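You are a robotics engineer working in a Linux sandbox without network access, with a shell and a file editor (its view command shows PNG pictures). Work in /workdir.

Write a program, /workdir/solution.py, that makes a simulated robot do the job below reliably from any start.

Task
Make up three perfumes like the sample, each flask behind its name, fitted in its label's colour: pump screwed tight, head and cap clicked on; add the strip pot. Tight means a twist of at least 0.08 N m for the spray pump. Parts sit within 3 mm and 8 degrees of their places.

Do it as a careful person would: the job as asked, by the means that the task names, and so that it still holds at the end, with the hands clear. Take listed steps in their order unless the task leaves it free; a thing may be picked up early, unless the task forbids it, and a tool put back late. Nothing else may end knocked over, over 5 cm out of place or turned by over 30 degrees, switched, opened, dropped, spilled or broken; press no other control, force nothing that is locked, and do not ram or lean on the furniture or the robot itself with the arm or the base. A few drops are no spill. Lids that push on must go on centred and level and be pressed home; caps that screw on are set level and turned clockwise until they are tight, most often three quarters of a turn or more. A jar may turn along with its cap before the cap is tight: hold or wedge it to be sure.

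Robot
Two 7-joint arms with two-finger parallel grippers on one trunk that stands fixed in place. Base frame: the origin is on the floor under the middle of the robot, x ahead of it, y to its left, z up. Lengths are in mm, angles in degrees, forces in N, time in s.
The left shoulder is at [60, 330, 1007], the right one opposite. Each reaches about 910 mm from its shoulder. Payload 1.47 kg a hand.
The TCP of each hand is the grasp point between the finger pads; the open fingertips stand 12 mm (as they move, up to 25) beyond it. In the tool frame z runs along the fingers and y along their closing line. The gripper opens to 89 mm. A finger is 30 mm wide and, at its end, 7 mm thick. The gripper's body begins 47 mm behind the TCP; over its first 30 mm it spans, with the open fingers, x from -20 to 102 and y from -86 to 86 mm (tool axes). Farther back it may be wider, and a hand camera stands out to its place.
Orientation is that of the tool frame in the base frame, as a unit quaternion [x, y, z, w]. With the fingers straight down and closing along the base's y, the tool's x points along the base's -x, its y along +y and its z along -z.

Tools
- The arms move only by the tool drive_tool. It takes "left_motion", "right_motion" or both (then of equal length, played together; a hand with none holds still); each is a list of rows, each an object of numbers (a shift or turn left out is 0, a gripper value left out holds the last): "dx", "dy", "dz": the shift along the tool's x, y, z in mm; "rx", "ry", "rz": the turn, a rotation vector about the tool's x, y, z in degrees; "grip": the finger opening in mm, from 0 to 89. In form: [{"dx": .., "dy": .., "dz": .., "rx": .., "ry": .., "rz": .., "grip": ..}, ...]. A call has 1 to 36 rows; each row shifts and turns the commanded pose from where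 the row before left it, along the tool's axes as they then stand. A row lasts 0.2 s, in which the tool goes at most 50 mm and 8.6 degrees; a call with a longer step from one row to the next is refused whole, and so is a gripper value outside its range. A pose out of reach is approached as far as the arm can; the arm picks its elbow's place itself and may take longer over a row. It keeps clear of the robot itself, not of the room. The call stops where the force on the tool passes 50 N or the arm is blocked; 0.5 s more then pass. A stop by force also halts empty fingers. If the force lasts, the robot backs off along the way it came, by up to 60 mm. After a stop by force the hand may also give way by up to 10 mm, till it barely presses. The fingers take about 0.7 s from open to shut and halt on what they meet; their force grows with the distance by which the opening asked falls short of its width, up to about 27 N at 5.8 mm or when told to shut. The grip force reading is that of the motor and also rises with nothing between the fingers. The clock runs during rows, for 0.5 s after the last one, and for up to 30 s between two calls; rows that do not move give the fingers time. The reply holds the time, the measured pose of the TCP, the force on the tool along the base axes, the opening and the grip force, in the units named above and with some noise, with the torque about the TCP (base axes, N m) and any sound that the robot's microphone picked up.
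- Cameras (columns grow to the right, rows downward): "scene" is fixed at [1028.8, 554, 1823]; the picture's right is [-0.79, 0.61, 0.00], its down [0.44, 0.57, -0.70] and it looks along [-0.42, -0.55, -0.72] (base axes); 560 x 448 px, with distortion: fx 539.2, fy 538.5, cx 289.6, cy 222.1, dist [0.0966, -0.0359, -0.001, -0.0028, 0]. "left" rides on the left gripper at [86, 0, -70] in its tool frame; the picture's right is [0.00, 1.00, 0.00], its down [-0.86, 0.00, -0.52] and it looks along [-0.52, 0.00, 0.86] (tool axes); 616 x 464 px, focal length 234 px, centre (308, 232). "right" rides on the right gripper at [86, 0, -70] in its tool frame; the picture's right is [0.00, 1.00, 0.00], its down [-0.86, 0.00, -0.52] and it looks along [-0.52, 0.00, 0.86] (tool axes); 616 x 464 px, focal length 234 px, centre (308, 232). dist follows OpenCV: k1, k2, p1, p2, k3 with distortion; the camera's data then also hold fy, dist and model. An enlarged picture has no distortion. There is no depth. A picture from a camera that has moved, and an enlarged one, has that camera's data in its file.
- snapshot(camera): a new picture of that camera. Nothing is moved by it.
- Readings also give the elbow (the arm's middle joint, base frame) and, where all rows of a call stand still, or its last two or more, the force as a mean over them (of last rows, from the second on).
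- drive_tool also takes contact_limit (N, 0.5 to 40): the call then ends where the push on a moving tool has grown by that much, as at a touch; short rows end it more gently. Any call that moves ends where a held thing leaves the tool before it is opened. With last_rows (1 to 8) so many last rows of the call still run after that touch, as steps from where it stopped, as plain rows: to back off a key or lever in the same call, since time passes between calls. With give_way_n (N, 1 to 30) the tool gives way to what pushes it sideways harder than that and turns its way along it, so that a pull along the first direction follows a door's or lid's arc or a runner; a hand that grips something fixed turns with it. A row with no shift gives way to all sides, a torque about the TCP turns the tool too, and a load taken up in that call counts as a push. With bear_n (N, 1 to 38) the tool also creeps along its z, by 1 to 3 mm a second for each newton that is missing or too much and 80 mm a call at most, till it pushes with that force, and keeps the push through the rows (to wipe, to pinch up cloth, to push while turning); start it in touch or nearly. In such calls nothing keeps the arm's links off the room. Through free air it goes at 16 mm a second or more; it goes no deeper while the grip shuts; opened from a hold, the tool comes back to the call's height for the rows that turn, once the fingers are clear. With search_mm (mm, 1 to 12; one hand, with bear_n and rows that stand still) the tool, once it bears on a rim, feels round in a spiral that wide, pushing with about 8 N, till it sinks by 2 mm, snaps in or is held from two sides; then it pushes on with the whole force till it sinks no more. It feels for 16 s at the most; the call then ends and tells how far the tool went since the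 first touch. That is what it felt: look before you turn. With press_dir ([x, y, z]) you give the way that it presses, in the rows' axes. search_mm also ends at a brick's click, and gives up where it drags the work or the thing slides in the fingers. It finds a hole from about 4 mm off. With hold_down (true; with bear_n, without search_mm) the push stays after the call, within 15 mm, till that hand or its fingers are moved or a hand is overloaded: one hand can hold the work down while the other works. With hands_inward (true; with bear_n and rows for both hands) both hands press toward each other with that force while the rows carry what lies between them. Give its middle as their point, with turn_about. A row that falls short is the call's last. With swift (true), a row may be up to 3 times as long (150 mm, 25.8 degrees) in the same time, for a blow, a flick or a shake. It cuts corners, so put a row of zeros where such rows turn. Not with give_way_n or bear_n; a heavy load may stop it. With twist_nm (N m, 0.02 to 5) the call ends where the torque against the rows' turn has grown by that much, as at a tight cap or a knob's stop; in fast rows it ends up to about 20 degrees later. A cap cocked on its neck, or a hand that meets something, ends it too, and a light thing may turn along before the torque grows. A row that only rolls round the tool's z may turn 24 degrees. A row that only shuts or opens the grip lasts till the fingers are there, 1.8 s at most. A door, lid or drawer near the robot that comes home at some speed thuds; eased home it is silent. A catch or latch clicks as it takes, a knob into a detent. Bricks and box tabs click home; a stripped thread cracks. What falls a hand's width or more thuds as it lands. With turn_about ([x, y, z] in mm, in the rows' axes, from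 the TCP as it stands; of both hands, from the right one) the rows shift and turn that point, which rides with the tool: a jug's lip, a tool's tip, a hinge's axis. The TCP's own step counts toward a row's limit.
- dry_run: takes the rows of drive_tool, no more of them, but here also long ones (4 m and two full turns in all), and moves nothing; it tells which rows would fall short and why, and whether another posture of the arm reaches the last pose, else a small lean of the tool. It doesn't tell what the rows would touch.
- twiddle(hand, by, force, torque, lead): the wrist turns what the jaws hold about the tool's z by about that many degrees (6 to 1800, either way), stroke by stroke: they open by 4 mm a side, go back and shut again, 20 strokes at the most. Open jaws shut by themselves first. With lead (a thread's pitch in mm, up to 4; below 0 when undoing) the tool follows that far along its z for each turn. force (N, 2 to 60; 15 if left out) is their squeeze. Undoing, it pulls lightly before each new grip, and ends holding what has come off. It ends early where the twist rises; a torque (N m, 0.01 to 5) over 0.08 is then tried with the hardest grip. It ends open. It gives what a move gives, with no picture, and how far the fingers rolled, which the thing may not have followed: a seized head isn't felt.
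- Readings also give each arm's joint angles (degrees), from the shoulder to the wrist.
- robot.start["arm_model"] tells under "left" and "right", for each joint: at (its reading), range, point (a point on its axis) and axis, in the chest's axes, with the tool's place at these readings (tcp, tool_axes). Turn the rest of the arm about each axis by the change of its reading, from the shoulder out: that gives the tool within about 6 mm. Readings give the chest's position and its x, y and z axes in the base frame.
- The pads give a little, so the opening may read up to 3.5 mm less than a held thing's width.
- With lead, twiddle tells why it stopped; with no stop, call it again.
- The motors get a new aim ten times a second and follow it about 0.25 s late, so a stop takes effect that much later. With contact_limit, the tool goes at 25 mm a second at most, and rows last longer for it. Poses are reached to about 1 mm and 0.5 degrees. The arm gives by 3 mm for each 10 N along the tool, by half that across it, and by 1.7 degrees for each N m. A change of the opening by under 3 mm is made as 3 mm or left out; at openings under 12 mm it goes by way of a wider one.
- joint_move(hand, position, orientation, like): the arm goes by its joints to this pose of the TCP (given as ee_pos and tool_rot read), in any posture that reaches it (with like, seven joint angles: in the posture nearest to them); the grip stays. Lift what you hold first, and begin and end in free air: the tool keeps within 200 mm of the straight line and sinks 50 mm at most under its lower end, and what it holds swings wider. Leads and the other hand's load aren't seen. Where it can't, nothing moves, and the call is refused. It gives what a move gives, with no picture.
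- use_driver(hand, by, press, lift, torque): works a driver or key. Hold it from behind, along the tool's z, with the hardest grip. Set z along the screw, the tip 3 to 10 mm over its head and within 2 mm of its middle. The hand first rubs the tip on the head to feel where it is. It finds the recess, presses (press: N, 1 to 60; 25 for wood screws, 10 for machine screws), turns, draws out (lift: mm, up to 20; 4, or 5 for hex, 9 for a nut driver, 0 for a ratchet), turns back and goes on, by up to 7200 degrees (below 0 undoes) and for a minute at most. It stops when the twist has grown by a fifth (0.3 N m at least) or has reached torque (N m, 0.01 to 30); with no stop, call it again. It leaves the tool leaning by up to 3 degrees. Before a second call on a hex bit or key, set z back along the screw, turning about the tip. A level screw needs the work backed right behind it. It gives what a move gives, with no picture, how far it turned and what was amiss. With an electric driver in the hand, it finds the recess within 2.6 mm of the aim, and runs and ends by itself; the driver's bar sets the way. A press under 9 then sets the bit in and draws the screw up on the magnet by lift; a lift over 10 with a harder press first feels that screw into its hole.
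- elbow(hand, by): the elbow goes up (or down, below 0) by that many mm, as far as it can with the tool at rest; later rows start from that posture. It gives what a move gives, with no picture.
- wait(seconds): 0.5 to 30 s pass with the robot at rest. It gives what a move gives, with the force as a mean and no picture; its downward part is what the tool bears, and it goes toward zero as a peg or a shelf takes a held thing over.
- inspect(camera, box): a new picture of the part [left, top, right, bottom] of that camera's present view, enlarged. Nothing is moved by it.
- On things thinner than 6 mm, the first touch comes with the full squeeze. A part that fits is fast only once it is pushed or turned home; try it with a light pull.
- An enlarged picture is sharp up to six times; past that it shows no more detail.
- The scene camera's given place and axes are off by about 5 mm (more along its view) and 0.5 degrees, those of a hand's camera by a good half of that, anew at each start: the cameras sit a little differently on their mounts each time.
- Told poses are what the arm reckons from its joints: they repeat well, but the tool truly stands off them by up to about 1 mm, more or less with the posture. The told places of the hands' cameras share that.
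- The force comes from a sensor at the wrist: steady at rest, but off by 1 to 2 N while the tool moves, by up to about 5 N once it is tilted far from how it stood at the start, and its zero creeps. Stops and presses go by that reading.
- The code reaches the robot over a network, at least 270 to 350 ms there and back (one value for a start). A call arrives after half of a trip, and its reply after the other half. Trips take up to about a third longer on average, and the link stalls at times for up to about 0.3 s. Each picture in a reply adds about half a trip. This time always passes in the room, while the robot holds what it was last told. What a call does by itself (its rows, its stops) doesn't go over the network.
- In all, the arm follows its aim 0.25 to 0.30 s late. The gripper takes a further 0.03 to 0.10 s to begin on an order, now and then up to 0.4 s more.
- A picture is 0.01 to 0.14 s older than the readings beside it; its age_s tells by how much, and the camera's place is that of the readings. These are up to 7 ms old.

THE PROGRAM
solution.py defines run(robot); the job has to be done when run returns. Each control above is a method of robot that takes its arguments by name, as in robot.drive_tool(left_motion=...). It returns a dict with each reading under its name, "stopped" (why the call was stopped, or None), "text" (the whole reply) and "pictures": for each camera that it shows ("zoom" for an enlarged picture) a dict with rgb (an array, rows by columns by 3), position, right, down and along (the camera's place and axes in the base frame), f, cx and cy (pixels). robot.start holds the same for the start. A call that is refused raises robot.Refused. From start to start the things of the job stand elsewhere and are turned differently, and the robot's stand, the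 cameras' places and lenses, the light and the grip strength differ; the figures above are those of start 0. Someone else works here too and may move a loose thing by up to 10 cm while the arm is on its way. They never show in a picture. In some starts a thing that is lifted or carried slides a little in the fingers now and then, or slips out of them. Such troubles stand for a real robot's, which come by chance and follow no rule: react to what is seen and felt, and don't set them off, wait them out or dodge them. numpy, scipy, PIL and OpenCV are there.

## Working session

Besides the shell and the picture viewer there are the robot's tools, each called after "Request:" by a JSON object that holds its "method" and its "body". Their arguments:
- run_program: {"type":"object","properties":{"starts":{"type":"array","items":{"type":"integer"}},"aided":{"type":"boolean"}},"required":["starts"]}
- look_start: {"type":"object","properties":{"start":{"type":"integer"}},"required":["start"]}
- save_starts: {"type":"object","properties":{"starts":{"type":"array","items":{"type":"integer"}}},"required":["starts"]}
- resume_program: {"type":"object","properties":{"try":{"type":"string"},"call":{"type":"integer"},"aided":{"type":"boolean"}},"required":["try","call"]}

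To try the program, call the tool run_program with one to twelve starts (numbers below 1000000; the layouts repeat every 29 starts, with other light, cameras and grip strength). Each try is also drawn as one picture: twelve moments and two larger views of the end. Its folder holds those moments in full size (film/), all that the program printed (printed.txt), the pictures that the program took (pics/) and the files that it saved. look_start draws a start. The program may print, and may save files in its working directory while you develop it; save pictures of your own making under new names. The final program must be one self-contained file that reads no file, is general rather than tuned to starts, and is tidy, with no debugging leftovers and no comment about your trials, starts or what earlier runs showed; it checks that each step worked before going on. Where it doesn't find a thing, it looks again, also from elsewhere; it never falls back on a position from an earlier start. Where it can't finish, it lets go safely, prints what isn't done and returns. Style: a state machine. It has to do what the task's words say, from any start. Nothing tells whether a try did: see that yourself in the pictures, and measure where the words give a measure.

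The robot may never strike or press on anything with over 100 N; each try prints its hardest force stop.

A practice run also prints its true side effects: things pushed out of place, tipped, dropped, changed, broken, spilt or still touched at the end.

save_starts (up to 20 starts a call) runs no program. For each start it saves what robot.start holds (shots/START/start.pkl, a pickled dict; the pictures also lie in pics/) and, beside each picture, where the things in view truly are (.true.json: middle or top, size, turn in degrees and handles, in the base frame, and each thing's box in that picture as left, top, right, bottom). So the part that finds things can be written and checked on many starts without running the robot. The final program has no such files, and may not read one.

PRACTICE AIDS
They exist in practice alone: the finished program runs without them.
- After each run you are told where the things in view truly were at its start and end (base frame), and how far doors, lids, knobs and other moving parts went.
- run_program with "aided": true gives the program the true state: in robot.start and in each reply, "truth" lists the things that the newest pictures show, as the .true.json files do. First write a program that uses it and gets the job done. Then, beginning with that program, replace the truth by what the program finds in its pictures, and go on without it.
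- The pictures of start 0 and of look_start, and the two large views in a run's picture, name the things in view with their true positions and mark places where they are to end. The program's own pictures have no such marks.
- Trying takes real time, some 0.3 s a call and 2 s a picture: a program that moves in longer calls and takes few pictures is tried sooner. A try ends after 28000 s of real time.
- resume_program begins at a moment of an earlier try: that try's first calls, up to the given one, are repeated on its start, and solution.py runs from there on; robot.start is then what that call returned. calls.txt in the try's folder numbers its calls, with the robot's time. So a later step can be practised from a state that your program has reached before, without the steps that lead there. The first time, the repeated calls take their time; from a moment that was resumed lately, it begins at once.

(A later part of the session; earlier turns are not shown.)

```bash
cd /workdir/dev && cat p0_base.py p1_arm.py
```

```text
"""Makes up three perfumes on the marble stand and adds the strip pot.

Lengths are in mm, angles in degrees, forces in N, all in the robot's base frame.
"""
import itertools
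import math
from dataclasses import dataclass, field
from enum import Enum, auto
from functools import cached_property, lru_cache

import cv2
import numpy as np
from scipy.optimize import least_squares
from scipy.spatial.transform import Rotation

# ---------------------------------------------------------------- geometry

X, Y, Z = np.eye(3)
FINGERS_DOWN = np.diag([1.0, -1.0, -1.0])


def vec(*values):
    return np.array(values, float)


def unit(v):
    return v / np.maximum(np.linalg.norm(v, axis=-1, keepdims=True), 1e-9)


def dot(a, b):
    return (a * b).sum(-1)


def angle_between(a, b):
    return np.degrees(np.arccos(np.clip(dot(a, b), -1, 1)))


def rot(v):
    """Rotation matrix (or matrices) of a rotation vector in degrees."""
    return Rotation.from_rotvec(np.asarray(v, float), degrees=True).as_matrix()


def rotvec(R):
    return Rotation.from_matrix(R).as_rotvec(degrees=True)


def wrap(angle):
    return (angle + 180.0) % 360.0 - 180.0


def heading(v):
    return math.degrees(math.atan2(v[1], v[0]))


def tool_axes(yaw, lean):
    """Tool axes with the camera side toward yaw and the fingers leaning that way."""
    return rot(Z * yaw) @ rot(-Y * lean) @ FINGERS_DOWN


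def swing_twist(R):
    """Splits tool axes into a swing away from straight down and a yaw."""
    axis = np.cross(-Z, R[:, 2])
    swing = unit(axis) * math.degrees(math.atan2(np.linalg.norm(axis), -R[2, 2]))
    return swing, heading(rot(-swing) @ R[:, 0])


@dataclass
class Pose:
    p: np.ndarray
    R: np.ndarray = field(default_factory=lambda: np.eye(3))

    def __matmul__(self, other):
        return Pose(self.p + self.R @ other.p, self.R @ other.R)

    def __call__(self, points):
        return np.asarray(points, float) @ self.R.T + self.p

    def inverse(self):
        return Pose(-self.R.T @ self.p, self.R.T)

    def shifted(self, shift):
        return Pose(self.p + shift, self.R)

    def turn_to(self, other):
        return np.linalg.norm(rotvec(self.R.T @ other.R))


def upright(p, yaw=0.0):
    return Pose(np.array(p, float), rot(Z * yaw))


def softened(errors, scale):
    """Errors whose squares grow only slowly beyond scale, so that outliers count for little."""
    return np.sign(errors) * scale * np.sqrt(np.log1p((errors / scale) ** 2))


def corners_of(box):
    """The eight corners of a box given by its low and high corner."""
    return np.array(list(itertools.product(*np.transpose(box))), float)


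class Trouble(Exception):
    """A step did not go as planned."""


# ---------------------------------------------------------------- the arms

CAMERA = Pose(vec(86, 0, -70), np.array([[0, -0.856, -0.517], [1, 0, 0], [0, -0.517, 0.856]]))
SHOULDERS = {"left": vec(60, 330, 1007), "right": vec(60, -330, 1007)}
UPPER_ARM, FOREARM, WRIST_OFFSET, HAND_LENGTH = 297.7, 351.2, 76.0, 247.0
OPEN = 88.0


def fingertip(opening):
    """How far the fingertips stand beyond the TCP; they swing on 55 mm links."""
    return math.sqrt(55.0 ** 2 - (opening / 2 - 9.0) ** 2) - 29.9


def hand_boxes(opening):
    """The fingers, the knuckles and the body of the hand as boxes in the tool frame."""
    half, tip = opening / 2, fingertip(opening)

    def pair(*boxes):
        return [np.array(box, float) * (1, side, 1) for box in boxes for side in (1, -1)]

    fingers = pair(((-15.5, half, tip - 10), (15.5, half + 7, tip)),
                   ((-15.5, half, tip - 44), (15.5, half + 13, tip - 10)))
    knuckles = pair(((-16, half - 4, tip - 56), (16, half + 22, tip - 44)),
                    ((-16, half - 12, tip - 66), (16, half + 38, tip - 54)),
                    ((-10, 40, tip - 100), (10, max(half + 44, 60), tip - 64)))
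    body = np.array([((-24, -52, -75), (24, 52, -47)), ((-38, -52, -190), (38, 52, -75)),
                     ((-64, -20, -122), (-38, 20, -76)), ((38, -17, -100), (107, 17, -58)),
                     ((-55, -55, -300), (55, 55, -190))], float)
    return fingers, knuckles, list(body)


@lru_cache(maxsize=None)
def hand_points(opening):
    """Points on the fingers' edges, and on the surface of the rest of the hand."""
    def sampled(boxes, spacing, faces):
        points = []
        for low, high in boxes:
            axes = [np.linspace(a, b, math.ceil(abs(b - a) / spacing) + 1) for a, b in zip(low, high)]
            grid = np.array(list(itertools.product(*axes)))
            points.append(grid[((grid == low) | (grid == high)).sum(1) >= faces])
        return np.vstack(points).astype(np.float32)

    fingers, knuckles, body = hand_boxes(opening)
    return sampled(fingers, 6, 2), np.vstack([sampled(knuckles, 17, 2), sampled(body, 27, 1)])


class Arm:
    """One arm with its gripper and camera."""

    def __init__(self, robot, name, readings):
        self.robot, self.name, self.readings = robot, name, readings
        self.shoulder = SHOULDERS[name]
        self.side = np.sign(self.shoulder[1])
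        self.mount, self.white = np.zeros(6), np.full(3, 170.0)
        self.bias = np.zeros(3)
        self.aim = self.pose
        model = robot.start["arm_model"][name]
        self.roll_sign = -np.sign(np.dot(model["axis"][6], np.array(model["tool_axes"])[2]))

    def read(self, what):
        return np.array(self.readings[f"{self.name}_{what}"], float)

    @property
    def pose(self):
        return Pose(self.read("ee_pos"), Rotation.from_quat(self.read("tool_rot")).as_matrix())

    @property
    def opening(self):
        return float(self.read("opening"))

    # -- what the arm can do

    def bearing(self, pose):
        """Direction from the shoulder to the wrist."""
        return heading(pose.p - HAND_LENGTH * pose.R[:, 2] - self.shoulder)

    def roll(self, pose):
        """How far the camera side is turned from the arm's own direction."""
        return wrap(swing_twist(pose.R)[1] - self.bearing(pose))

    def strain(self, p, R):
        """For TCP poses, a cost that grows toward the end of the reach and the wrist's limits."""
        along = R[..., 2]
        flange = p - HAND_LENGTH * along - self.shoulder
        forearm = unit(flange)
        for _ in range(3):
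            aside = unit(forearm - dot(forearm, along)[..., None] * along)
            line = flange - WRIST_OFFSET * aside
            span, level = np.linalg.norm(line, axis=-1), unit(np.cross(Z, line))
            cosine = (span ** 2 + FOREARM ** 2 - UPPER_ARM ** 2) / (2 * span * FOREARM)
            dip = np.arccos(np.minimum(cosine, 1.0))[..., None] + math.radians(12.7)
            forearm = np.cos(dip) * unit(line) + np.sin(dip) * np.cross(level, unit(line))
        slack = UPPER_ARM + FOREARM - span
        swivel = abs(np.degrees(np.arctan2(dot(along, level), dot(along, np.cross(level, forearm)))))
        bend, roll = angle_between(forearm, along), angle_between(aside, R[..., 0])
        excess = ((45 - slack) / 12, (28 - bend) / 12, (swivel - 60) / 30, (roll - 90) / 40)
        cost = sum(np.maximum(e, 0) ** 2 for e in excess)
        return np.where((slack < 10) | (span < 250) | (roll > 155) | (swivel > 140), np.inf, cost)

    # -- paths

    def between(self, a, b, step, turn=8.4, roll=None):
        """Poses from a to b, turning the way that the last joint allows."""
        (swing_a, yaw_a), (swing_b, _) = swing_twist(a.R), swing_twist(b.R)
        roll_a = self.roll(a) if roll is None else roll + wrap(self.roll(a) - roll)
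        spin = self.roll(b) - roll_a + wrap(self.bearing(b) - self.bearing(a))
        sweep = math.hypot(spin, np.linalg.norm(swing_b - swing_a)) * 1.05
        count = max(1, math.ceil(np.linalg.norm(b.p - a.p) / step), math.ceil(sweep / turn))
        while True:
            poses = [Pose(a.p + t * (b.p - a.p),
                          rot(swing_a + t * (swing_b - swing_a)) @ tool_axes(yaw_a + t * spin, 0))
                     for t in np.arange(count + 1) / count]
            if all(np.linalg.norm(rotvec(u.R.T @ v.R)) <= turn for u, v in zip(poses, poses[1:])):
                return poses[1:]
            count += 1

    def route(self, goals, step, turn=8.4):
        """Poses from the present aim through the goals."""
        joints = self.read("joint angles")
        roll = self.roll_sign * (joints[6] + joints[4] * math.cos(math.radians(joints[5])))
        poses = [self.aim]
        for goal in goals:
            poses += self.between(poses[-1], goal, step, turn, roll if len(poses) == 1 else None)
        return poses[1:]

    def rows(self, poses):
        steps = [a.inverse() @ b for a, b in zip([self.aim] + poses, poses)]
        names = ("dx", "dy", "dz", "rx", "ry", "rz")
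        return [dict(zip(names, map(float, np.r_[s.p, rotvec(s.R)]))) for s in steps]

    def can_follow(self, goals):
        rows = self.rows(self.route(goals, step=300.0, turn=30.0))
        try:
            return "every row is in reach" in self.robot.dry_run(**{f"{self.name}_motion": rows})["text"]
        except self.robot.Refused:
            return False

    # -- moving

    def drive(self, rows, **options):
        self.readings.update(self.robot.drive_tool(**{f"{self.name}_motion": rows}, **options))
        return self.readings["stopped"]

    def follow(self, poses, opening=None, **options):
        """Drives through the poses; returns why the arm was stopped, if it was."""
        for first in range(0, len(poses), 36):
            part = poses[first:first + 36]
            rows = self.rows(part)
            if opening is not None:
                rows[0]["grip"] = float(opening)
            stopped = self.drive(rows, **options)
            astray = np.linalg.norm(self.pose.p - part[-1].p) > 2.5 or self.pose.turn_to(part[-1]) > 1.2
            self.aim = self.pose if stopped or astray else part[-1]
            if stopped:
                return stopped
        return None

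    def go(self, *goals, step=35.0, opening=None):
        """Moves through free air, with a pause at each corner, and checks that the hand got there."""
        poses = []
        for pose in self.route(goals, step):
            poses += [pose] * (1 + any(np.allclose(pose.p, goal.p) for goal in goals[:-1]))
        stopped = self.follow(poses, opening)
        if not stopped and self.aim is not poses[-1] and np.linalg.norm(self.pose.p - goals[-1].p) < 30:
            stopped = self.follow(self.route(goals[-1:], step))
        if stopped:
            raise Trouble(f"the {self.name} hand was stopped: {stopped}")
        if np.linalg.norm(self.pose.p - goals[-1].p) > 4 or self.pose.turn_to(goals[-1]) > 3:
            raise Trouble(f"the {self.name} hand fell short of its goal")

    def feel(self, goal, limit, step=2.5):
        """Moves toward the goal till the hand meets something; tells if it did."""
        stopped = self.follow(self.route([goal], step), contact_limit=limit)
        if stopped and "force" not in stopped:
            raise Trouble(f"the {self.name} hand was stopped: {stopped}")
        return bool(stopped)

    def grip(self, opening):
        self.drive([{"grip": float(opening)}])
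        return self.opening

    # -- looking

    def picture(self, centre, zoom):
        """An enlarged picture around a pixel of the camera's view."""
        half = vec(308, 232) / zoom
        centre = np.clip(centre, half, vec(616, 464) - half)
        box = [int(round(v)) for v in np.r_[centre - half, centre + half]]
        reply = self.robot.inspect(camera=self.name, box=box)
        return View(reply["pictures"]["zoom"], self.pose, self.opening, self.mount, self.white)

    def look_at(self, point, radius):
        """A picture that shows a ball of that radius around the point."""
        q = (self.pose @ CAMERA).inverse()(point)
        zoom = np.clip(q[2] ** 2 / (radius * np.linalg.norm(q)), 1.05, 6)
        return self.picture(vec(308, 232) + 234 * q[:2] / q[2], zoom)


def viewpoint(point, distance, yaw, lean, above=0.0):
    """The TCP pose that shows the point this many degrees above the picture's middle."""
    R = tool_axes(yaw, lean)
    sight = CAMERA.R @ unit(vec(0, -math.tan(math.radians(above)), 1))
    return Pose(point - R @ (CAMERA.p + distance * sight), R)
```

```bash
cd /workdir/dev && cat p2_view.py p3_stand.py
```

```text
# ---------------------------------------------------------------- pictures

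# Each paint is a stretch in log colour (red over green, yellow over blue) with a spread.
PAINTS = {"mat": ((-0.125, -0.27), (-0.09, -0.21), 0.018),
          "blue glass": ((-0.23, -0.25), (-0.12, -0.09), 0.018),
          "pink glass": ((0.30, 0.02), (0.55, 0.12), 0.035),
          "yellow glass": ((0.07, 0.36), (0.15, 0.62), 0.022),
          "green glass": ((-0.30, 0.02), (-0.10, 0.36), 0.040),
          "wood": ((0.10, 0.26), (0.19, 0.44), 0.022),
          "gold": ((0.14, 0.55), (0.42, 1.50), 0.035),
          "red": ((0.70, 0.32), (1.90, 0.80), 0.070),
          "pink": ((0.13, 0.04), (0.19, 0.06), 0.022),
          "grey": ((-0.02, -0.04), (0.02, 0.05), 0.025)}
TONE_WEIGHTS = np.float32([1.0, 0.8, 0.3])


def fill_hull(image, pixels, value):
    hull = cv2.convexHull(np.round(np.clip(pixels, -20000, 20000)).astype(np.int32))
    cv2.fillConvexPoly(image, hull, float(value))


class View:
    """A picture of a hand's camera with the place it was taken from."""

    def __init__(self, picture, tcp, opening, mount, white):
        self.rgb, self.f = picture["rgb"], picture["f"]
        self.centre = vec(picture["cx"], picture["cy"]) - 0.5
        axes = np.array([picture["right"], picture["down"], picture["along"]], float).T
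        self.told = Pose(np.array(picture["position"], float), Rotation.from_matrix(axes).as_matrix())
        self.tool = Pose(tcp.p, Rotation.from_matrix(axes @ CAMERA.R.T).as_matrix())
        self.opening, self.white = opening, white
        self.smooth = cv2.GaussianBlur(self.rgb.astype(np.float32), (0, 0), 0.8)
        self.sight = None
        self.remount(mount)

    def remount(self, mount):
        """Corrects the told place by a shift and a turn in the camera's axes."""
        self.camera = self.told @ Pose(mount[:3], rot(mount[3:]))

    def project(self, points):
        q = (points - self.camera.p) @ self.camera.R
        return self.f * q[..., :2] / np.maximum(q[..., 2:], 1.0) + self.centre

    def scale(self, point):
        """Pixels to the mm at that point."""
        return self.f / max((point - self.camera.p) @ self.camera.R[:, 2], 1.0)

    def lookup(self, image, pixels):
        """Values of an image at pixels of any shape; zero outside it."""
        flat = pixels.reshape(-1, 2).astype(np.float32)
        padded = np.concatenate([flat, np.zeros((256 - len(flat) % 256, 2), np.float32)])
        values = cv2.remap(image, padded.reshape(-1, 256, 2), None, cv2.INTER_LINEAR)
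        return values.reshape(len(padded), -1)[:len(flat)].reshape(pixels.shape[:-1] + image.shape[2:])

    @cached_property
    def free(self):
        """An image that is 1 where the fingers are not in the way."""
        mask = np.ones(self.rgb.shape[:2], np.float32)
        fingers, knuckles, body = hand_boxes(self.opening)
        for box in fingers + knuckles + body[:1]:
            fill_hull(mask, self.project(self.tool(corners_of(box))), 0)
        return cv2.erode(mask, np.ones((7, 7)), borderValue=0)

    def hide_behind(self, tops):
        """Notes for each pixel how far below the camera it sees, past these level faces."""
        self.sight = np.full(self.free.shape, 2000, np.float32)
        for top in sorted(tops, key=lambda corners: corners[0, 2]):
            fill_hull(self.sight, self.project(top), self.camera.p[2] - top[0, 2])
        self.sight *= self.free

    def shows(self, pixels, heights):
        return self.lookup(self.sight, pixels) > self.camera.p[2] - heights - 2.5

    @cached_property
    def tones(self):
        """The picture as log colour: red over green, yellow over blue, and brightness."""
        mix = np.array([[1, 0.5, 1 / 3], [-1, 0.5, 1 / 3], [0, -1, 1 / 3]])
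        return (np.log(self.smooth / self.white + 0.02) @ mix).astype(np.float32)

    @cached_property
    def paints(self):
        """For each paint, an image of how likely each pixel is of it."""
        hue, light = self.tones[..., :2], self.tones[..., 2]
        grain = (0.006 * np.exp(-light)) ** 2
        likely = {}
        for name, (start, end, spread) in PAINTS.items():
            offset, run = hue - np.float32(start), np.float32(end) - np.float32(start)
            offset -= np.clip(offset @ run / (run @ run), 0, 1)[..., None] * run
            likely[name] = (1 + (offset ** 2).sum(2) / (spread ** 2 + grain) / 6) ** -4
        total = sum(likely.values()) + 0.001
        paints = {name: image / total for name, image in likely.items()}
        paints["gold"], paints["yellow glass"] = (
            paints["gold"] + 0.7 * paints["yellow glass"],
            paints["yellow glass"] + 0.6 * (paints["gold"] + paints["wood"]))
        paints["black"] = paints["grey"] * np.clip((-0.55 - light) / 0.5, 0, 1)
        paints["white"] = paints["grey"] * np.clip((light + 1.35) / 0.5, 0, 1)
        return paints

    def across(self, points, tangents):
        """The pixels of points on an anticlockwise outline, and its outward normals."""
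        pixels = self.project(points)
        return pixels, unit(self.project(points + 0.1 * tangents) - pixels)[:, ::-1] * [-1, 1]

    def nearest_edges(self, pixels, normals, reach, paint=None):
        """The strongest edge within reach along each normal (with the paint behind it), and if any."""
        offsets = np.arange(-reach - 1.5, reach + 1.51, 0.5)
        lines = pixels[:, None] + normals[:, None] * offsets[:, None]
        along = normals[:, None, ::-1] * [1, -1]

        def profile(image, shift=0.0):
            return np.mean([self.lookup(image, lines + shift * normals[:, None] + k * along)
                            for k in (-1.5, 0, 1.5)], 0)

        values = profile(self.smooth) / 120 if paint is None else profile(self.tones) * TONE_WEIGHTS
        slope = np.linalg.norm(values[:, 4:] - values[:, :-4], axis=2)
        merit = slope
        if paint is not None:
            inner, outer = (profile(self.paints[paint], shift)[:, 2:-2] for shift in (-3, 3))
            merit = np.minimum(slope, 0.1 + 0.2 * slope) * (inner + 0.1) * (1.3 - outer)
        peaks = (slope[:, 1:-1] >= slope[:, :-2]) & (slope[:, 1:-1] >= slope[:, 2:])
        best = (merit[:, 1:-1] * peaks).argmax(1) + 1
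        left, peak, right = (slope[np.arange(len(best)), best + k] for k in (-1, 0, 1))
        shift = offsets[best + 2] + np.clip((left - right) / np.minimum(left - 2 * peak + right, -1e-6) / 4, -.5, .5)
        edges = pixels + normals * shift[:, None]
        found = peaks.any(1) & (peak > (0.1 if paint is None else 0.025))
        for end in (0, -1):
            found &= self.lookup(self.free, lines[:, end]) > 0.99
        return edges, found


# ---------------------------------------------------------------- the stand

TABLE_Z, BOARD_Z, STAND_Z, RACK_Z = 760.0, 768.0, 790.0, 815.0
STAND_SIZE = (86.2, 260.2)
POCKETS = [vec(12, y, 0) for y in (92, 26, -40)]
POCKET_SIZE, POCKET_DEPTH = (27.0, 39.2), 14.0
PLATE_X, PLATE_SIZE = -24.0, (17.6, 43.8)
POT_POCKET, POT_POCKET_RADIUS = vec(12, -102, 0), 15.6
BOARD_SIZE, MAT_SIZE = (235.0, 640.0), (227.0, 632.0)
RACK, RACK_SIZE = vec(0, -190, RACK_Z - BOARD_Z), (210.0, 32.2)
RACK_HOLES = np.outer((-68, 0, 68), X)
PLINTH, PLINTH_SIZE = vec(87.5, 0, 6), (44.0, 120.0)


def rectangle(centre, size, count=8):
    """Points and tangents along the sides of a level rectangle, anticlockwise from above."""
    run = np.linspace(-0.42, 0.42, count)[:, None]
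    points, tangents = [], []
    for along, across in ((X * size[0], -Y * size[1]), (Y * size[1], X * size[0])):
        for side in (-1, 1):
            points.append(centre + run * along + side * across / 2)
            tangents.append(np.tile(side * unit(along), (count, 1)))
    return np.vstack(points), np.vstack(tangents)


def circle(centre, radius, count=24):
    a = np.linspace(0, 2 * math.pi, count, endpoint=False)
    return centre + radius * np.c_[np.cos(a), np.sin(a), 0 * a], np.c_[-np.sin(a), np.cos(a), 0 * a]


def joined(pieces):
    return tuple(np.vstack(arrays) for arrays in zip(*pieces))


STAND_EDGES = joined([rectangle(np.zeros(3), STAND_SIZE, 24), circle(POT_POCKET, POT_POCKET_RADIUS)]
                     + [rectangle(p, POCKET_SIZE) for p in POCKETS]
                     + [rectangle(vec(PLATE_X, p[1], 0), PLATE_SIZE) for p in POCKETS])


def fit_edges(views, pose, edges_of, spread, reaches, axes=np.eye(3)):
    """Moves a pose till its edges lie on those in the pictures.

    edges_of(view, pose) lists (paint, points, tangents) in the thing's own frame. spread tells how
    far it may shift along and turn about the axes, and reaches how far each round looks for edges.
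    """
    def moved(values):
        return Pose(pose.p + axes @ values[:3], rot(axes @ values[3:]) @ pose.R)

    values = np.zeros(6)
    for reach in reaches:
        now, matches = moved(values), []
        for view in views:
            scale = view.scale(now.p)
            for paint, points, tangents in edges_of(view, now):
                pixels, normals = view.across(now(points), tangents @ now.R.T)
                edges, found = view.nearest_edges(pixels, normals, max(reach * scale, 1.5), paint)
                found &= view.shows(edges, now(points)[:, 2])
                matches.append((view, points[found], edges[found], normals[found] / scale))

        def misfit(trial):
            at = moved(trial)
            errors = np.concatenate([[]] + [((v.project(at(p)) - q) * n).sum(1) for v, p, q, n in matches])
            return np.r_[softened(errors, max(reach / 4, 0.25)), 0.7 * trial / spread]

        values = least_squares(misfit, values, x_scale=spread, max_nfev=10).x
    return moved(values)


def plan_points(frame, xs, ys):
    x, y = np.meshgrid(xs, ys, indexing="ij")
    return frame(np.stack([x, y, 0 * x], -1))


def spot_stand(view):
    """The stand's pose from its pattern of light and dark, or None."""
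    x, y = np.meshgrid(np.arange(-54, 55, 2.0), np.arange(-142, 143, 2.0), indexing="ij")

    def within(centre, size):
        return (abs(x - centre[0]) < size[0] / 2) & (abs(y - centre[1]) < size[1] / 2)

    pattern = within((0, 0), STAND_SIZE).astype(np.float32)
    for p in POCKETS:
        pattern[within(p, POCKET_SIZE) | within((PLATE_X, p[1]), PLATE_SIZE)] = 0.25
    pattern[np.hypot(x - POT_POCKET[0], y - POT_POCKET[1]) < POT_POCKET_RADIUS] = 0.25
    grey = view.smooth.mean(2)
    best, pose = 0.6, None
    for yaw in range(-45, 46, 3):
        frame = upright([view.camera.p[0], view.camera.p[1], STAND_Z], yaw)
        grid = plan_points(frame, np.arange(-150, 350, 2.0), np.arange(-450, 450, 2.0))
        match = cv2.matchTemplate(view.lookup(grey, view.project(grid)), pattern, cv2.TM_CCOEFF_NORMED)
        i, j = np.unravel_index(match.argmax(), match.shape)
        if match[i, j] > best:
            best, pose = match[i, j], upright(grid[i + x.shape[0] // 2, j + x.shape[1] // 2], yaw)
    return pose



def calibrate(views, stand):
    """Fits the camera's mount and the stand's pose to the stand's edges in several views.

    Returns both, with the share of the edges that then agree with the pictures.
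    """
    points, tangents = STAND_EDGES
    guess = np.r_[np.zeros(6), stand.p, heading(stand.R[:, 0])]
    expected = np.r_[np.zeros(6), guess[6:8], STAND_Z, guess[9]]
    spread = vec(4, 4, 4, 0.5, 0.5, 0.5, 50, 50, 0.1, 10)

    def apply(values):
        for view in views:
            view.remount(values[:6])
        return upright(values[6:9], values[9])

    for reach in (16, 12, 8, 5, 3, 2, 2):
        stand = apply(guess)
        matches = []
        for view in views:
            pixels, normals = view.across(stand(points), tangents @ stand.R.T)
            pixels, found = view.nearest_edges(pixels, normals, reach)
            matches.append((view, points[found], pixels[found], normals[found]))

        def misfit(values):
            pose = apply(values)
            errors = np.concatenate([((v.project(pose(p)) - q) * n).sum(1) for v, p, q, n in matches])
            return np.r_[softened(errors, reach / 5), (values - expected) / spread]

        fit = least_squares(misfit, guess, x_scale=spread, max_nfev=12)
        guess = fit.x
    return guess[:6], apply(guess), np.sum(abs(fit.fun) < 0.6) / (len(points) * len(views))


def white_of(views, stand):
    """The colour that the marble's white has in these views."""
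    points = plan_points(stand, [-39, -7, 32, 38], np.arange(-120, 121, 6.0)).reshape(-1, 3)
    colours = np.vstack([view.lookup(view.smooth, view.project(points)) for view in views])
    colours = colours[colours.min(1) > 0]
    order = np.argsort(colours.sum(1))
    return colours[order[int(0.6 * len(order)):int(0.9 * len(order))]].mean(0)


def find_board(views, stand):
    """The board's pose, from its blue mat."""
    xs, ys = np.arange(-260, 260, 2.0), np.arange(-520, 520, 2.0)
    x, y = np.meshgrid(np.arange(-130, 131, 2.0), np.arange(-332, 333, 2.0), indexing="ij")
    pattern = np.where((abs(x) < MAT_SIZE[0] / 2) & (abs(y) < MAT_SIZE[1] / 2), 1, -3).astype(np.float32)
    best, board = -math.inf, None
    for yaw in heading(stand.R[:, 0]) + np.arange(-10, 11, 2):
        grid = plan_points(upright([*stand.p[:2], BOARD_Z], yaw), xs, ys)
        mat = np.mean([view.lookup(view.paints["mat"], view.project(grid)) for view in views], 0)
        match = cv2.matchTemplate(mat, pattern, cv2.TM_CCORR)
        i, j = np.unravel_index(match.argmax(), match.shape)
        if match[i, j] > best:
            best, board = match[i, j], upright(grid[i + x.shape[0] // 2, j + x.shape[1] // 2], yaw)
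    points, tangents = rectangle(np.zeros(3), MAT_SIZE, 40)
    return fit_edges(views, board, lambda view, pose: [("mat", points, tangents)], vec(9, 9, 1e-3, 1e-4, 1e-4, 2), (5, 3, 2))
```

```bash
cd /workdir/dev && cat p4_things.py p5_site.py
```

```text
# ---------------------------------------------------------------- the parts

@dataclass
class Piece:
    """A convex piece of a part. Its paint is "own" for the part's colour, or None if hard to see."""
    paint: str
    radius: float
    corners: np.ndarray


def turned(paint, *profile):
    """A round piece from the (height, radius) points of its profile."""
    rings = [circle(Z * z, radius, 28 if radius > 5 else 10)[0] for z, radius in profile]
    return Piece(paint, max(radius for _, radius in profile), np.vstack(rings))


def rounded_block(half, radius):
    ball = unit(np.array([p for p in itertools.product((-1, 0, 1), repeat=3) if any(p)], float))
    inner = corners_of([radius - half, half - radius])
    corners = [c + radius * b for c in inner for b in ball if (b * c >= 0).all()]
    return Piece("own", half.min(), np.array(corners))


@dataclass
class Shape:
    """A kind of part, about the middle of the body that it is held by, with z along its axis."""
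    half: np.ndarray
    pieces: list
    round: bool = True

    @cached_property
    def corners(self):
        return np.vstack([piece.corners for piece in self.pieces])


SHAPES = {
    "flask": Shape(vec(13, 19, 26), [rounded_block(vec(13, 19, 26), 3.0),
                                     turned(None, (26, 7.4), (37, 7.4))], round=False),
    "pump": Shape(vec(10.7, 10.7, 7), [turned("own", (-7, 10.7), (6.3, 10.7), (7, 10)),
                                       turned("own", (7, 6), (10.3, 5.8)),
                                       turned("white", (10.3, 2), (17, 2)),
                                       turned("white", (-7, 3.8), (-13, 3.8), (-17, 1.5)),
                                       turned("white", (-17, 1.5), (-50, 1.5))]),
    "head": Shape(vec(6.9, 6.9, 6), [turned("own", (-6, 6.9), (5.3, 6.9), (6, 6.2))]),
    "cap": Shape(vec(14.4, 14.4, 18), [turned("own", (-18, 14.4), (16.8, 14.4), (18, 13.2))]),
    "pot": Shape(vec(15, 15, 25), [turned("own", (-25, 14), (-24, 15), (25, 15)),
                                   turned("white", (25, 6.8), (58, 7.8))]),
    "sample": Shape(vec(13, 19, 26), [rounded_block(vec(13, 19, 26), 3.0),
                                      turned(None, (26, 14.4), (63, 14.4))], round=False)}
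LYING = rot(Y * 90)


@dataclass(eq=False)
class Part:
    kind: str
    paint: str
    name: str
    pose: Pose = None

    @property
    def shape(self):
        return SHAPES[self.kind]

    @property
    def standing(self):
        return abs(self.pose.R[2, 2]) > 0.7

    def paint_of(self, piece):
        return self.paint if piece.paint == "own" else piece.paint

    def mirrors(self, pose):
        """Glossy sides that stand upright mirror the ground; then only the top face is distinct."""
        return self.paint in ("black", "gold") and abs(pose.R[2, 2]) > 0.9

    def outline(self, view, pose, spacing, top_only=False):
        """For each piece, the points and tangents (own frame) of its outline against the background."""
        hulls = []
        for piece in self.shape.pieces:
            corners = piece.corners
            if top_only and piece.paint == "own":
                rise = corners[:, 2] * np.sign(pose.R[2, 2])
                corners = corners[rise > rise.max() - 1.5]
            pixels = view.project(pose(corners))
            order = cv2.convexHull(pixels.astype(np.float32), clockwise=True, returnPoints=False)[:, 0]
            order = np.append(order, order[0])
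            hulls.append((piece, corners[order], pixels[order]))
        scale, outlines = view.scale(pose.p), []
        for piece, ring, pixels in hulls:
            run = np.r_[0, np.cumsum(np.linalg.norm(np.diff(pixels, axis=0), axis=1))]
            marks = np.arange(0.5 * spacing * scale, run[-1], spacing * scale)
            side = np.searchsorted(run, marks) - 1
            tangents = ring[side + 1] - ring[side]
            points = ring[side] + tangents * ((marks - run[side]) / (run[side + 1] - run[side]))[:, None]
            spots, bare = view.project(pose(points)), np.ones(len(points), bool)
            for other, _, polygon in hulls:
                behind = top_only and other.corners[:, 2].max() < piece.corners[:, 2].min()
                if other is not piece and not behind:
                    normals = unit(np.diff(polygon, axis=0))[:, ::-1] * [-1, 1]
                    bare &= (spots @ normals.T - (polygon[:-1] * normals).sum(1)).max(1) > 0.8 * scale
            if piece.paint and bare.any():
                outlines.append((piece, points[bare], unit(tangents[bare])))
        return outlines

    def likeness(self, views, pose, shifts=np.zeros((1, 3)), slack=1.0):
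        """How well the pictures show this part at the pose, from 0 to 1, for each shift of it."""
        spacing = self.shape.half[0] / 5 * max(1.0, slack / 1.5)
        views = [view for view in views if view.lookup(view.free, view.project(pose.p + shifts)).any()]
        scores = []
        for top_only in {False, self.mirrors(pose)}:
            sums = {"own": np.zeros((2, len(shifts))), "white": np.zeros((2, len(shifts)))}
            for view in views:
                for piece, points, tangents in self.outline(view, pose, spacing, top_only):
                    merit, seen = self.support(view, piece, pose, points, tangents, shifts, slack)
                    sums[piece.paint] += np.array([(merit * seen).sum(1), seen.sum(1)]) * spacing
            (own, length), (white, white_length) = sums.values()
            scores.append(own / np.maximum(length, 5 * self.shape.half[0])
                          * (0.6 + 0.4 * (white + 30) / (white_length + 30)))
        return np.max(scores, 0)

    def support(self, view, piece, pose, points, tangents, shifts, slack):
        """For each shift and outline point: how like the piece's edge it looks, and if it is in sight."""
        scale = view.scale(pose.p)
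        pixels, normals = view.across(pose(points), tangents @ pose.R.T)
        pixels = pixels + (view.project(pose.p + shifts) - view.project(pose.p))[:, None]
        gap, radius = max(slack * scale, 2.0), piece.radius * scale
        depths = (-0.8 * radius, -0.45 * radius, -min(gap, radius), gap, gap + 2.5 * scale)
        probes = np.stack([pixels + normals * depth for depth in depths])
        paint = view.lookup(view.paints[self.paint_of(piece)], probes)
        inside, outside = 0.65 * paint[:3].max(0) + 0.35 * paint[:3].mean(0), paint[3:].mean(0)
        tones = view.lookup(view.tones, probes[2:4])
        step = np.linalg.norm((tones[0] - tones[1]) * TONE_WEIGHTS, axis=2)
        edge = np.minimum(np.maximum(step / 0.15, 1.3 * (paint[2] - paint[3])), 1)
        if self.paint == "pink":
            # The pot may lie on a cloth of a deeper pink, and its white strips on the white table.
            paler = np.clip((tones[1, ..., 0] - tones[0, ..., 0]) / 0.035, 0, 1)
            edge, outside = np.maximum(edge, paler), outside * (1 - paler) * (piece.paint == "own")
        merit = np.sqrt(inside) * (0.1 + 0.9 * edge) * (1 - 0.8 * outside)
        return merit, view.shows(probes[3], pose(points)[:, 2] + shifts[:, 2:] + 2)

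    def fitted(self, views, pose, spread, reaches, axes=np.eye(3)):
        """The pose nearby at which the part's outline lies on the pictures' edges."""
        def edges_of(view, at):
            outline = self.outline(view, at, self.shape.half[0] / 9, self.mirrors(at))
            return [(self.paint_of(piece), points, tangents) for piece, points, tangents in outline]
        return fit_edges(views, pose, edges_of, spread, reaches, axes)

    def hollowness(self, views, pose, end):
        """How uneven an end face looks in the view that faces it best; None if none does."""
        face = pose(Z * end * self.shape.half[2])
        facing = [end * unit(view.camera.p - face) @ pose.R[:, 2] for view in views]
        if max(facing) < 0.25:
            return None
        view = views[np.argmax(facing)]
        rings = [circle(Z * end * self.shape.half[2], share * self.shape.half[0])[0] for share in (0.1, 0.3, 0.5, 0.72)]
        return view.lookup(view.tones, view.project(pose(np.vstack(rings))))[:, 2].std()


# ---------------------------------------------------------------- the work place

class Site:
    """What stands where: the board with its rack, the stand, and the parts."""

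    def __init__(self, stand, board):
        self.stand, self.board, self.parts = stand, board, []
        self.corner = np.round(board.p[:2]) - (450, 750)
        self.tops = [frame(corners_of([(*(-vec(*size) / 2), 0), (*(vec(*size) / 2), 0)])[::2] + centre)
                     for frame, centre, size in ((board, 0, BOARD_SIZE), (board, PLINTH, PLINTH_SIZE),
                                                 (stand, 0, STAND_SIZE), (board, RACK, RACK_SIZE))]
        self.ground = np.full((900, 1500), TABLE_Z, np.float32)
        for top in self.tops:
            self.build(self.ground, top)
        self.clutter = np.full_like(self.ground, TABLE_Z)

    def note_clutter(self, views):
        """Takes all beside and behind the board for tall, unless the views show bare table there."""
        points = plan_points(Pose(vec(*self.corner, TABLE_Z)), *(np.arange(0, n, 3.0) for n in self.ground.shape))
        bare = np.max([view.lookup(view.paints["white"] * view.free, view.project(points)) for view in views], 0) > 0.6
        local = self.board.inverse()(points)
        beside = (local[..., 0] > BOARD_SIZE[0] / 2 + 8) | (abs(local[..., 1]) > BOARD_SIZE[1] / 2 + 8)
        unknown = beside & ~bare & (local[..., 0] > -BOARD_SIZE[0] / 2)
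        unknown = cv2.morphologyEx(unknown.astype(np.uint8), cv2.MORPH_OPEN, np.ones((3, 3)))
        unknown = cv2.resize(cv2.dilate(unknown, np.ones((7, 7))), self.ground.shape[::-1], interpolation=cv2.INTER_NEAREST)
        self.clutter = np.float32(TABLE_Z) + np.float32(110) * unknown

    def build(self, heights, corners):
        """Raises a height map to the top of a convex body."""
        cells = corners[:, :2] - self.corner
        low = np.clip(np.floor(cells.min(0)).astype(int) - 1, 0, np.array(heights.shape) - 2)
        high = np.maximum(np.ceil(cells.max(0)).astype(int) + 2, low + 1)
        window = heights[low[0]:high[0], low[1]:high[1]]
        body = np.zeros_like(window)
        fill_hull(body, (cells - low)[:, ::-1], corners[:, 2].max())
        np.maximum(window, body, out=window)

    def height(self, heights, points):
        """A height map's values under the points."""
        i = np.clip((points[..., 0] - (self.corner[0] - 0.5)).astype(np.int32), 0, heights.shape[0] - 1)
        j = np.clip((points[..., 1] - (self.corner[1] - 0.5)).astype(np.int32), 0, heights.shape[1] - 1)
        return heights[i, j]

    # -- finding parts

    def stances(self, part):
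        """The ways that a part can rest: its axes, its middle's height, and the turn that repeats it."""
        half = part.shape.half
        symmetric = part.kind in ("head", "cap")
        return [(np.eye(3), half[2], 1 if part.shape.round else 180), (LYING, half[0], 180 if symmetric else 360)]

    def candidates(self, part, views, centre, extent):
        """Rough poses (with their likeness) in a rectangle about the centre, best first."""
        radius, found = part.shape.half[0], []
        step = max(2.0, radius / 4.5)
        grid = plan_points(Pose(vec(*centre[:2], 0), self.board.R), *(np.arange(-e, e + 1, step) for e in extent))
        ground = self.height(self.ground, grid)
        for axes, lift, period in self.stances(part):
            points = grid + Z * (ground + lift)[..., None]
            pixels = [view.project(points) for view in views]
            seen = np.array([view.shows(p, points[..., 2] + 8) for view, p in zip(views, pixels)])
            paint = np.array([cv2.blur(view.lookup(view.paints[part.paint], p), (7, 7)) for view, p in zip(views, pixels)])
            likely = (np.minimum(paint, 0.5) * seen).sum(0) > 0.3 * np.maximum(seen.sum(0), 1)
            if part.kind == "pump":
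                likely &= (ground > RACK_Z - 5) == (period == 1)
            points = points[likely]
            tiles = np.unique(np.floor(points[:, :2] / 45), axis=0, return_inverse=True)[1].ravel()
            for tile in range(tiles.max(initial=-1) + 1):
                spots = points[tiles == tile]
                middle = spots.mean(0)
                poses = [Pose(middle, rot(Z * yaw) @ axes) for yaw in range(0, period, 15)]
                scores = np.array([part.likeness(views, pose, spots - middle, 2.5) for pose in poses])
                k, n = np.unravel_index(scores.argmax(), scores.shape)
                found.append((scores[k, n], Pose(spots[n], poses[k].R)))
        return sorted(found, key=lambda item: -item[0])

    def settle(self, part, views, pose):
        """The exact pose and likeness of a part that rests near this pose."""
        if abs(pose.R[2, 2]) < 0.7 or not part.shape.round:
            shifts = plan_points(Pose(np.zeros(3)), *[np.arange(-4.5, 5, 1.5)] * 2).reshape(-1, 3)
            poses = [Pose(pose.p, rot(Z * yaw) @ pose.R) for yaw in range(-16, 17, 4)]
            scores = np.array([part.likeness(views, p, shifts, 1.5) for p in poses])
            k, n = np.unravel_index(scores.argmax(), scores.shape)
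            pose = poses[k].shifted(shifts[n])
        pose = part.fitted(views, pose, vec(8, 8, 0.2, 0.2, 0.2, 10), (3, 2, 1))
        return part.likeness(views, pose)[0], pose

    def search(self, parts, views, centre, extent):
        """Looks for these parts; each gets its best place that no other has, or None."""
        offers = []
        for part in parts:
            rough = self.candidates(part, views, centre, extent)
            offers += [(*self.settle(part, views, pose), part) for score, pose in rough[:5] if score > 0.7 * rough[0][0]]
            part.pose = None
        for score, pose, part in sorted(offers, key=lambda offer: -offer[0]):
            taken = any(other.pose and np.linalg.norm(other.pose.p - pose.p) < 0.8 * (other.shape.half[0] + part.shape.half[0])
                        for other in self.parts)
            if score > 0.5 and not taken and part.pose is None:
                part.pose = pose
        return offers
```

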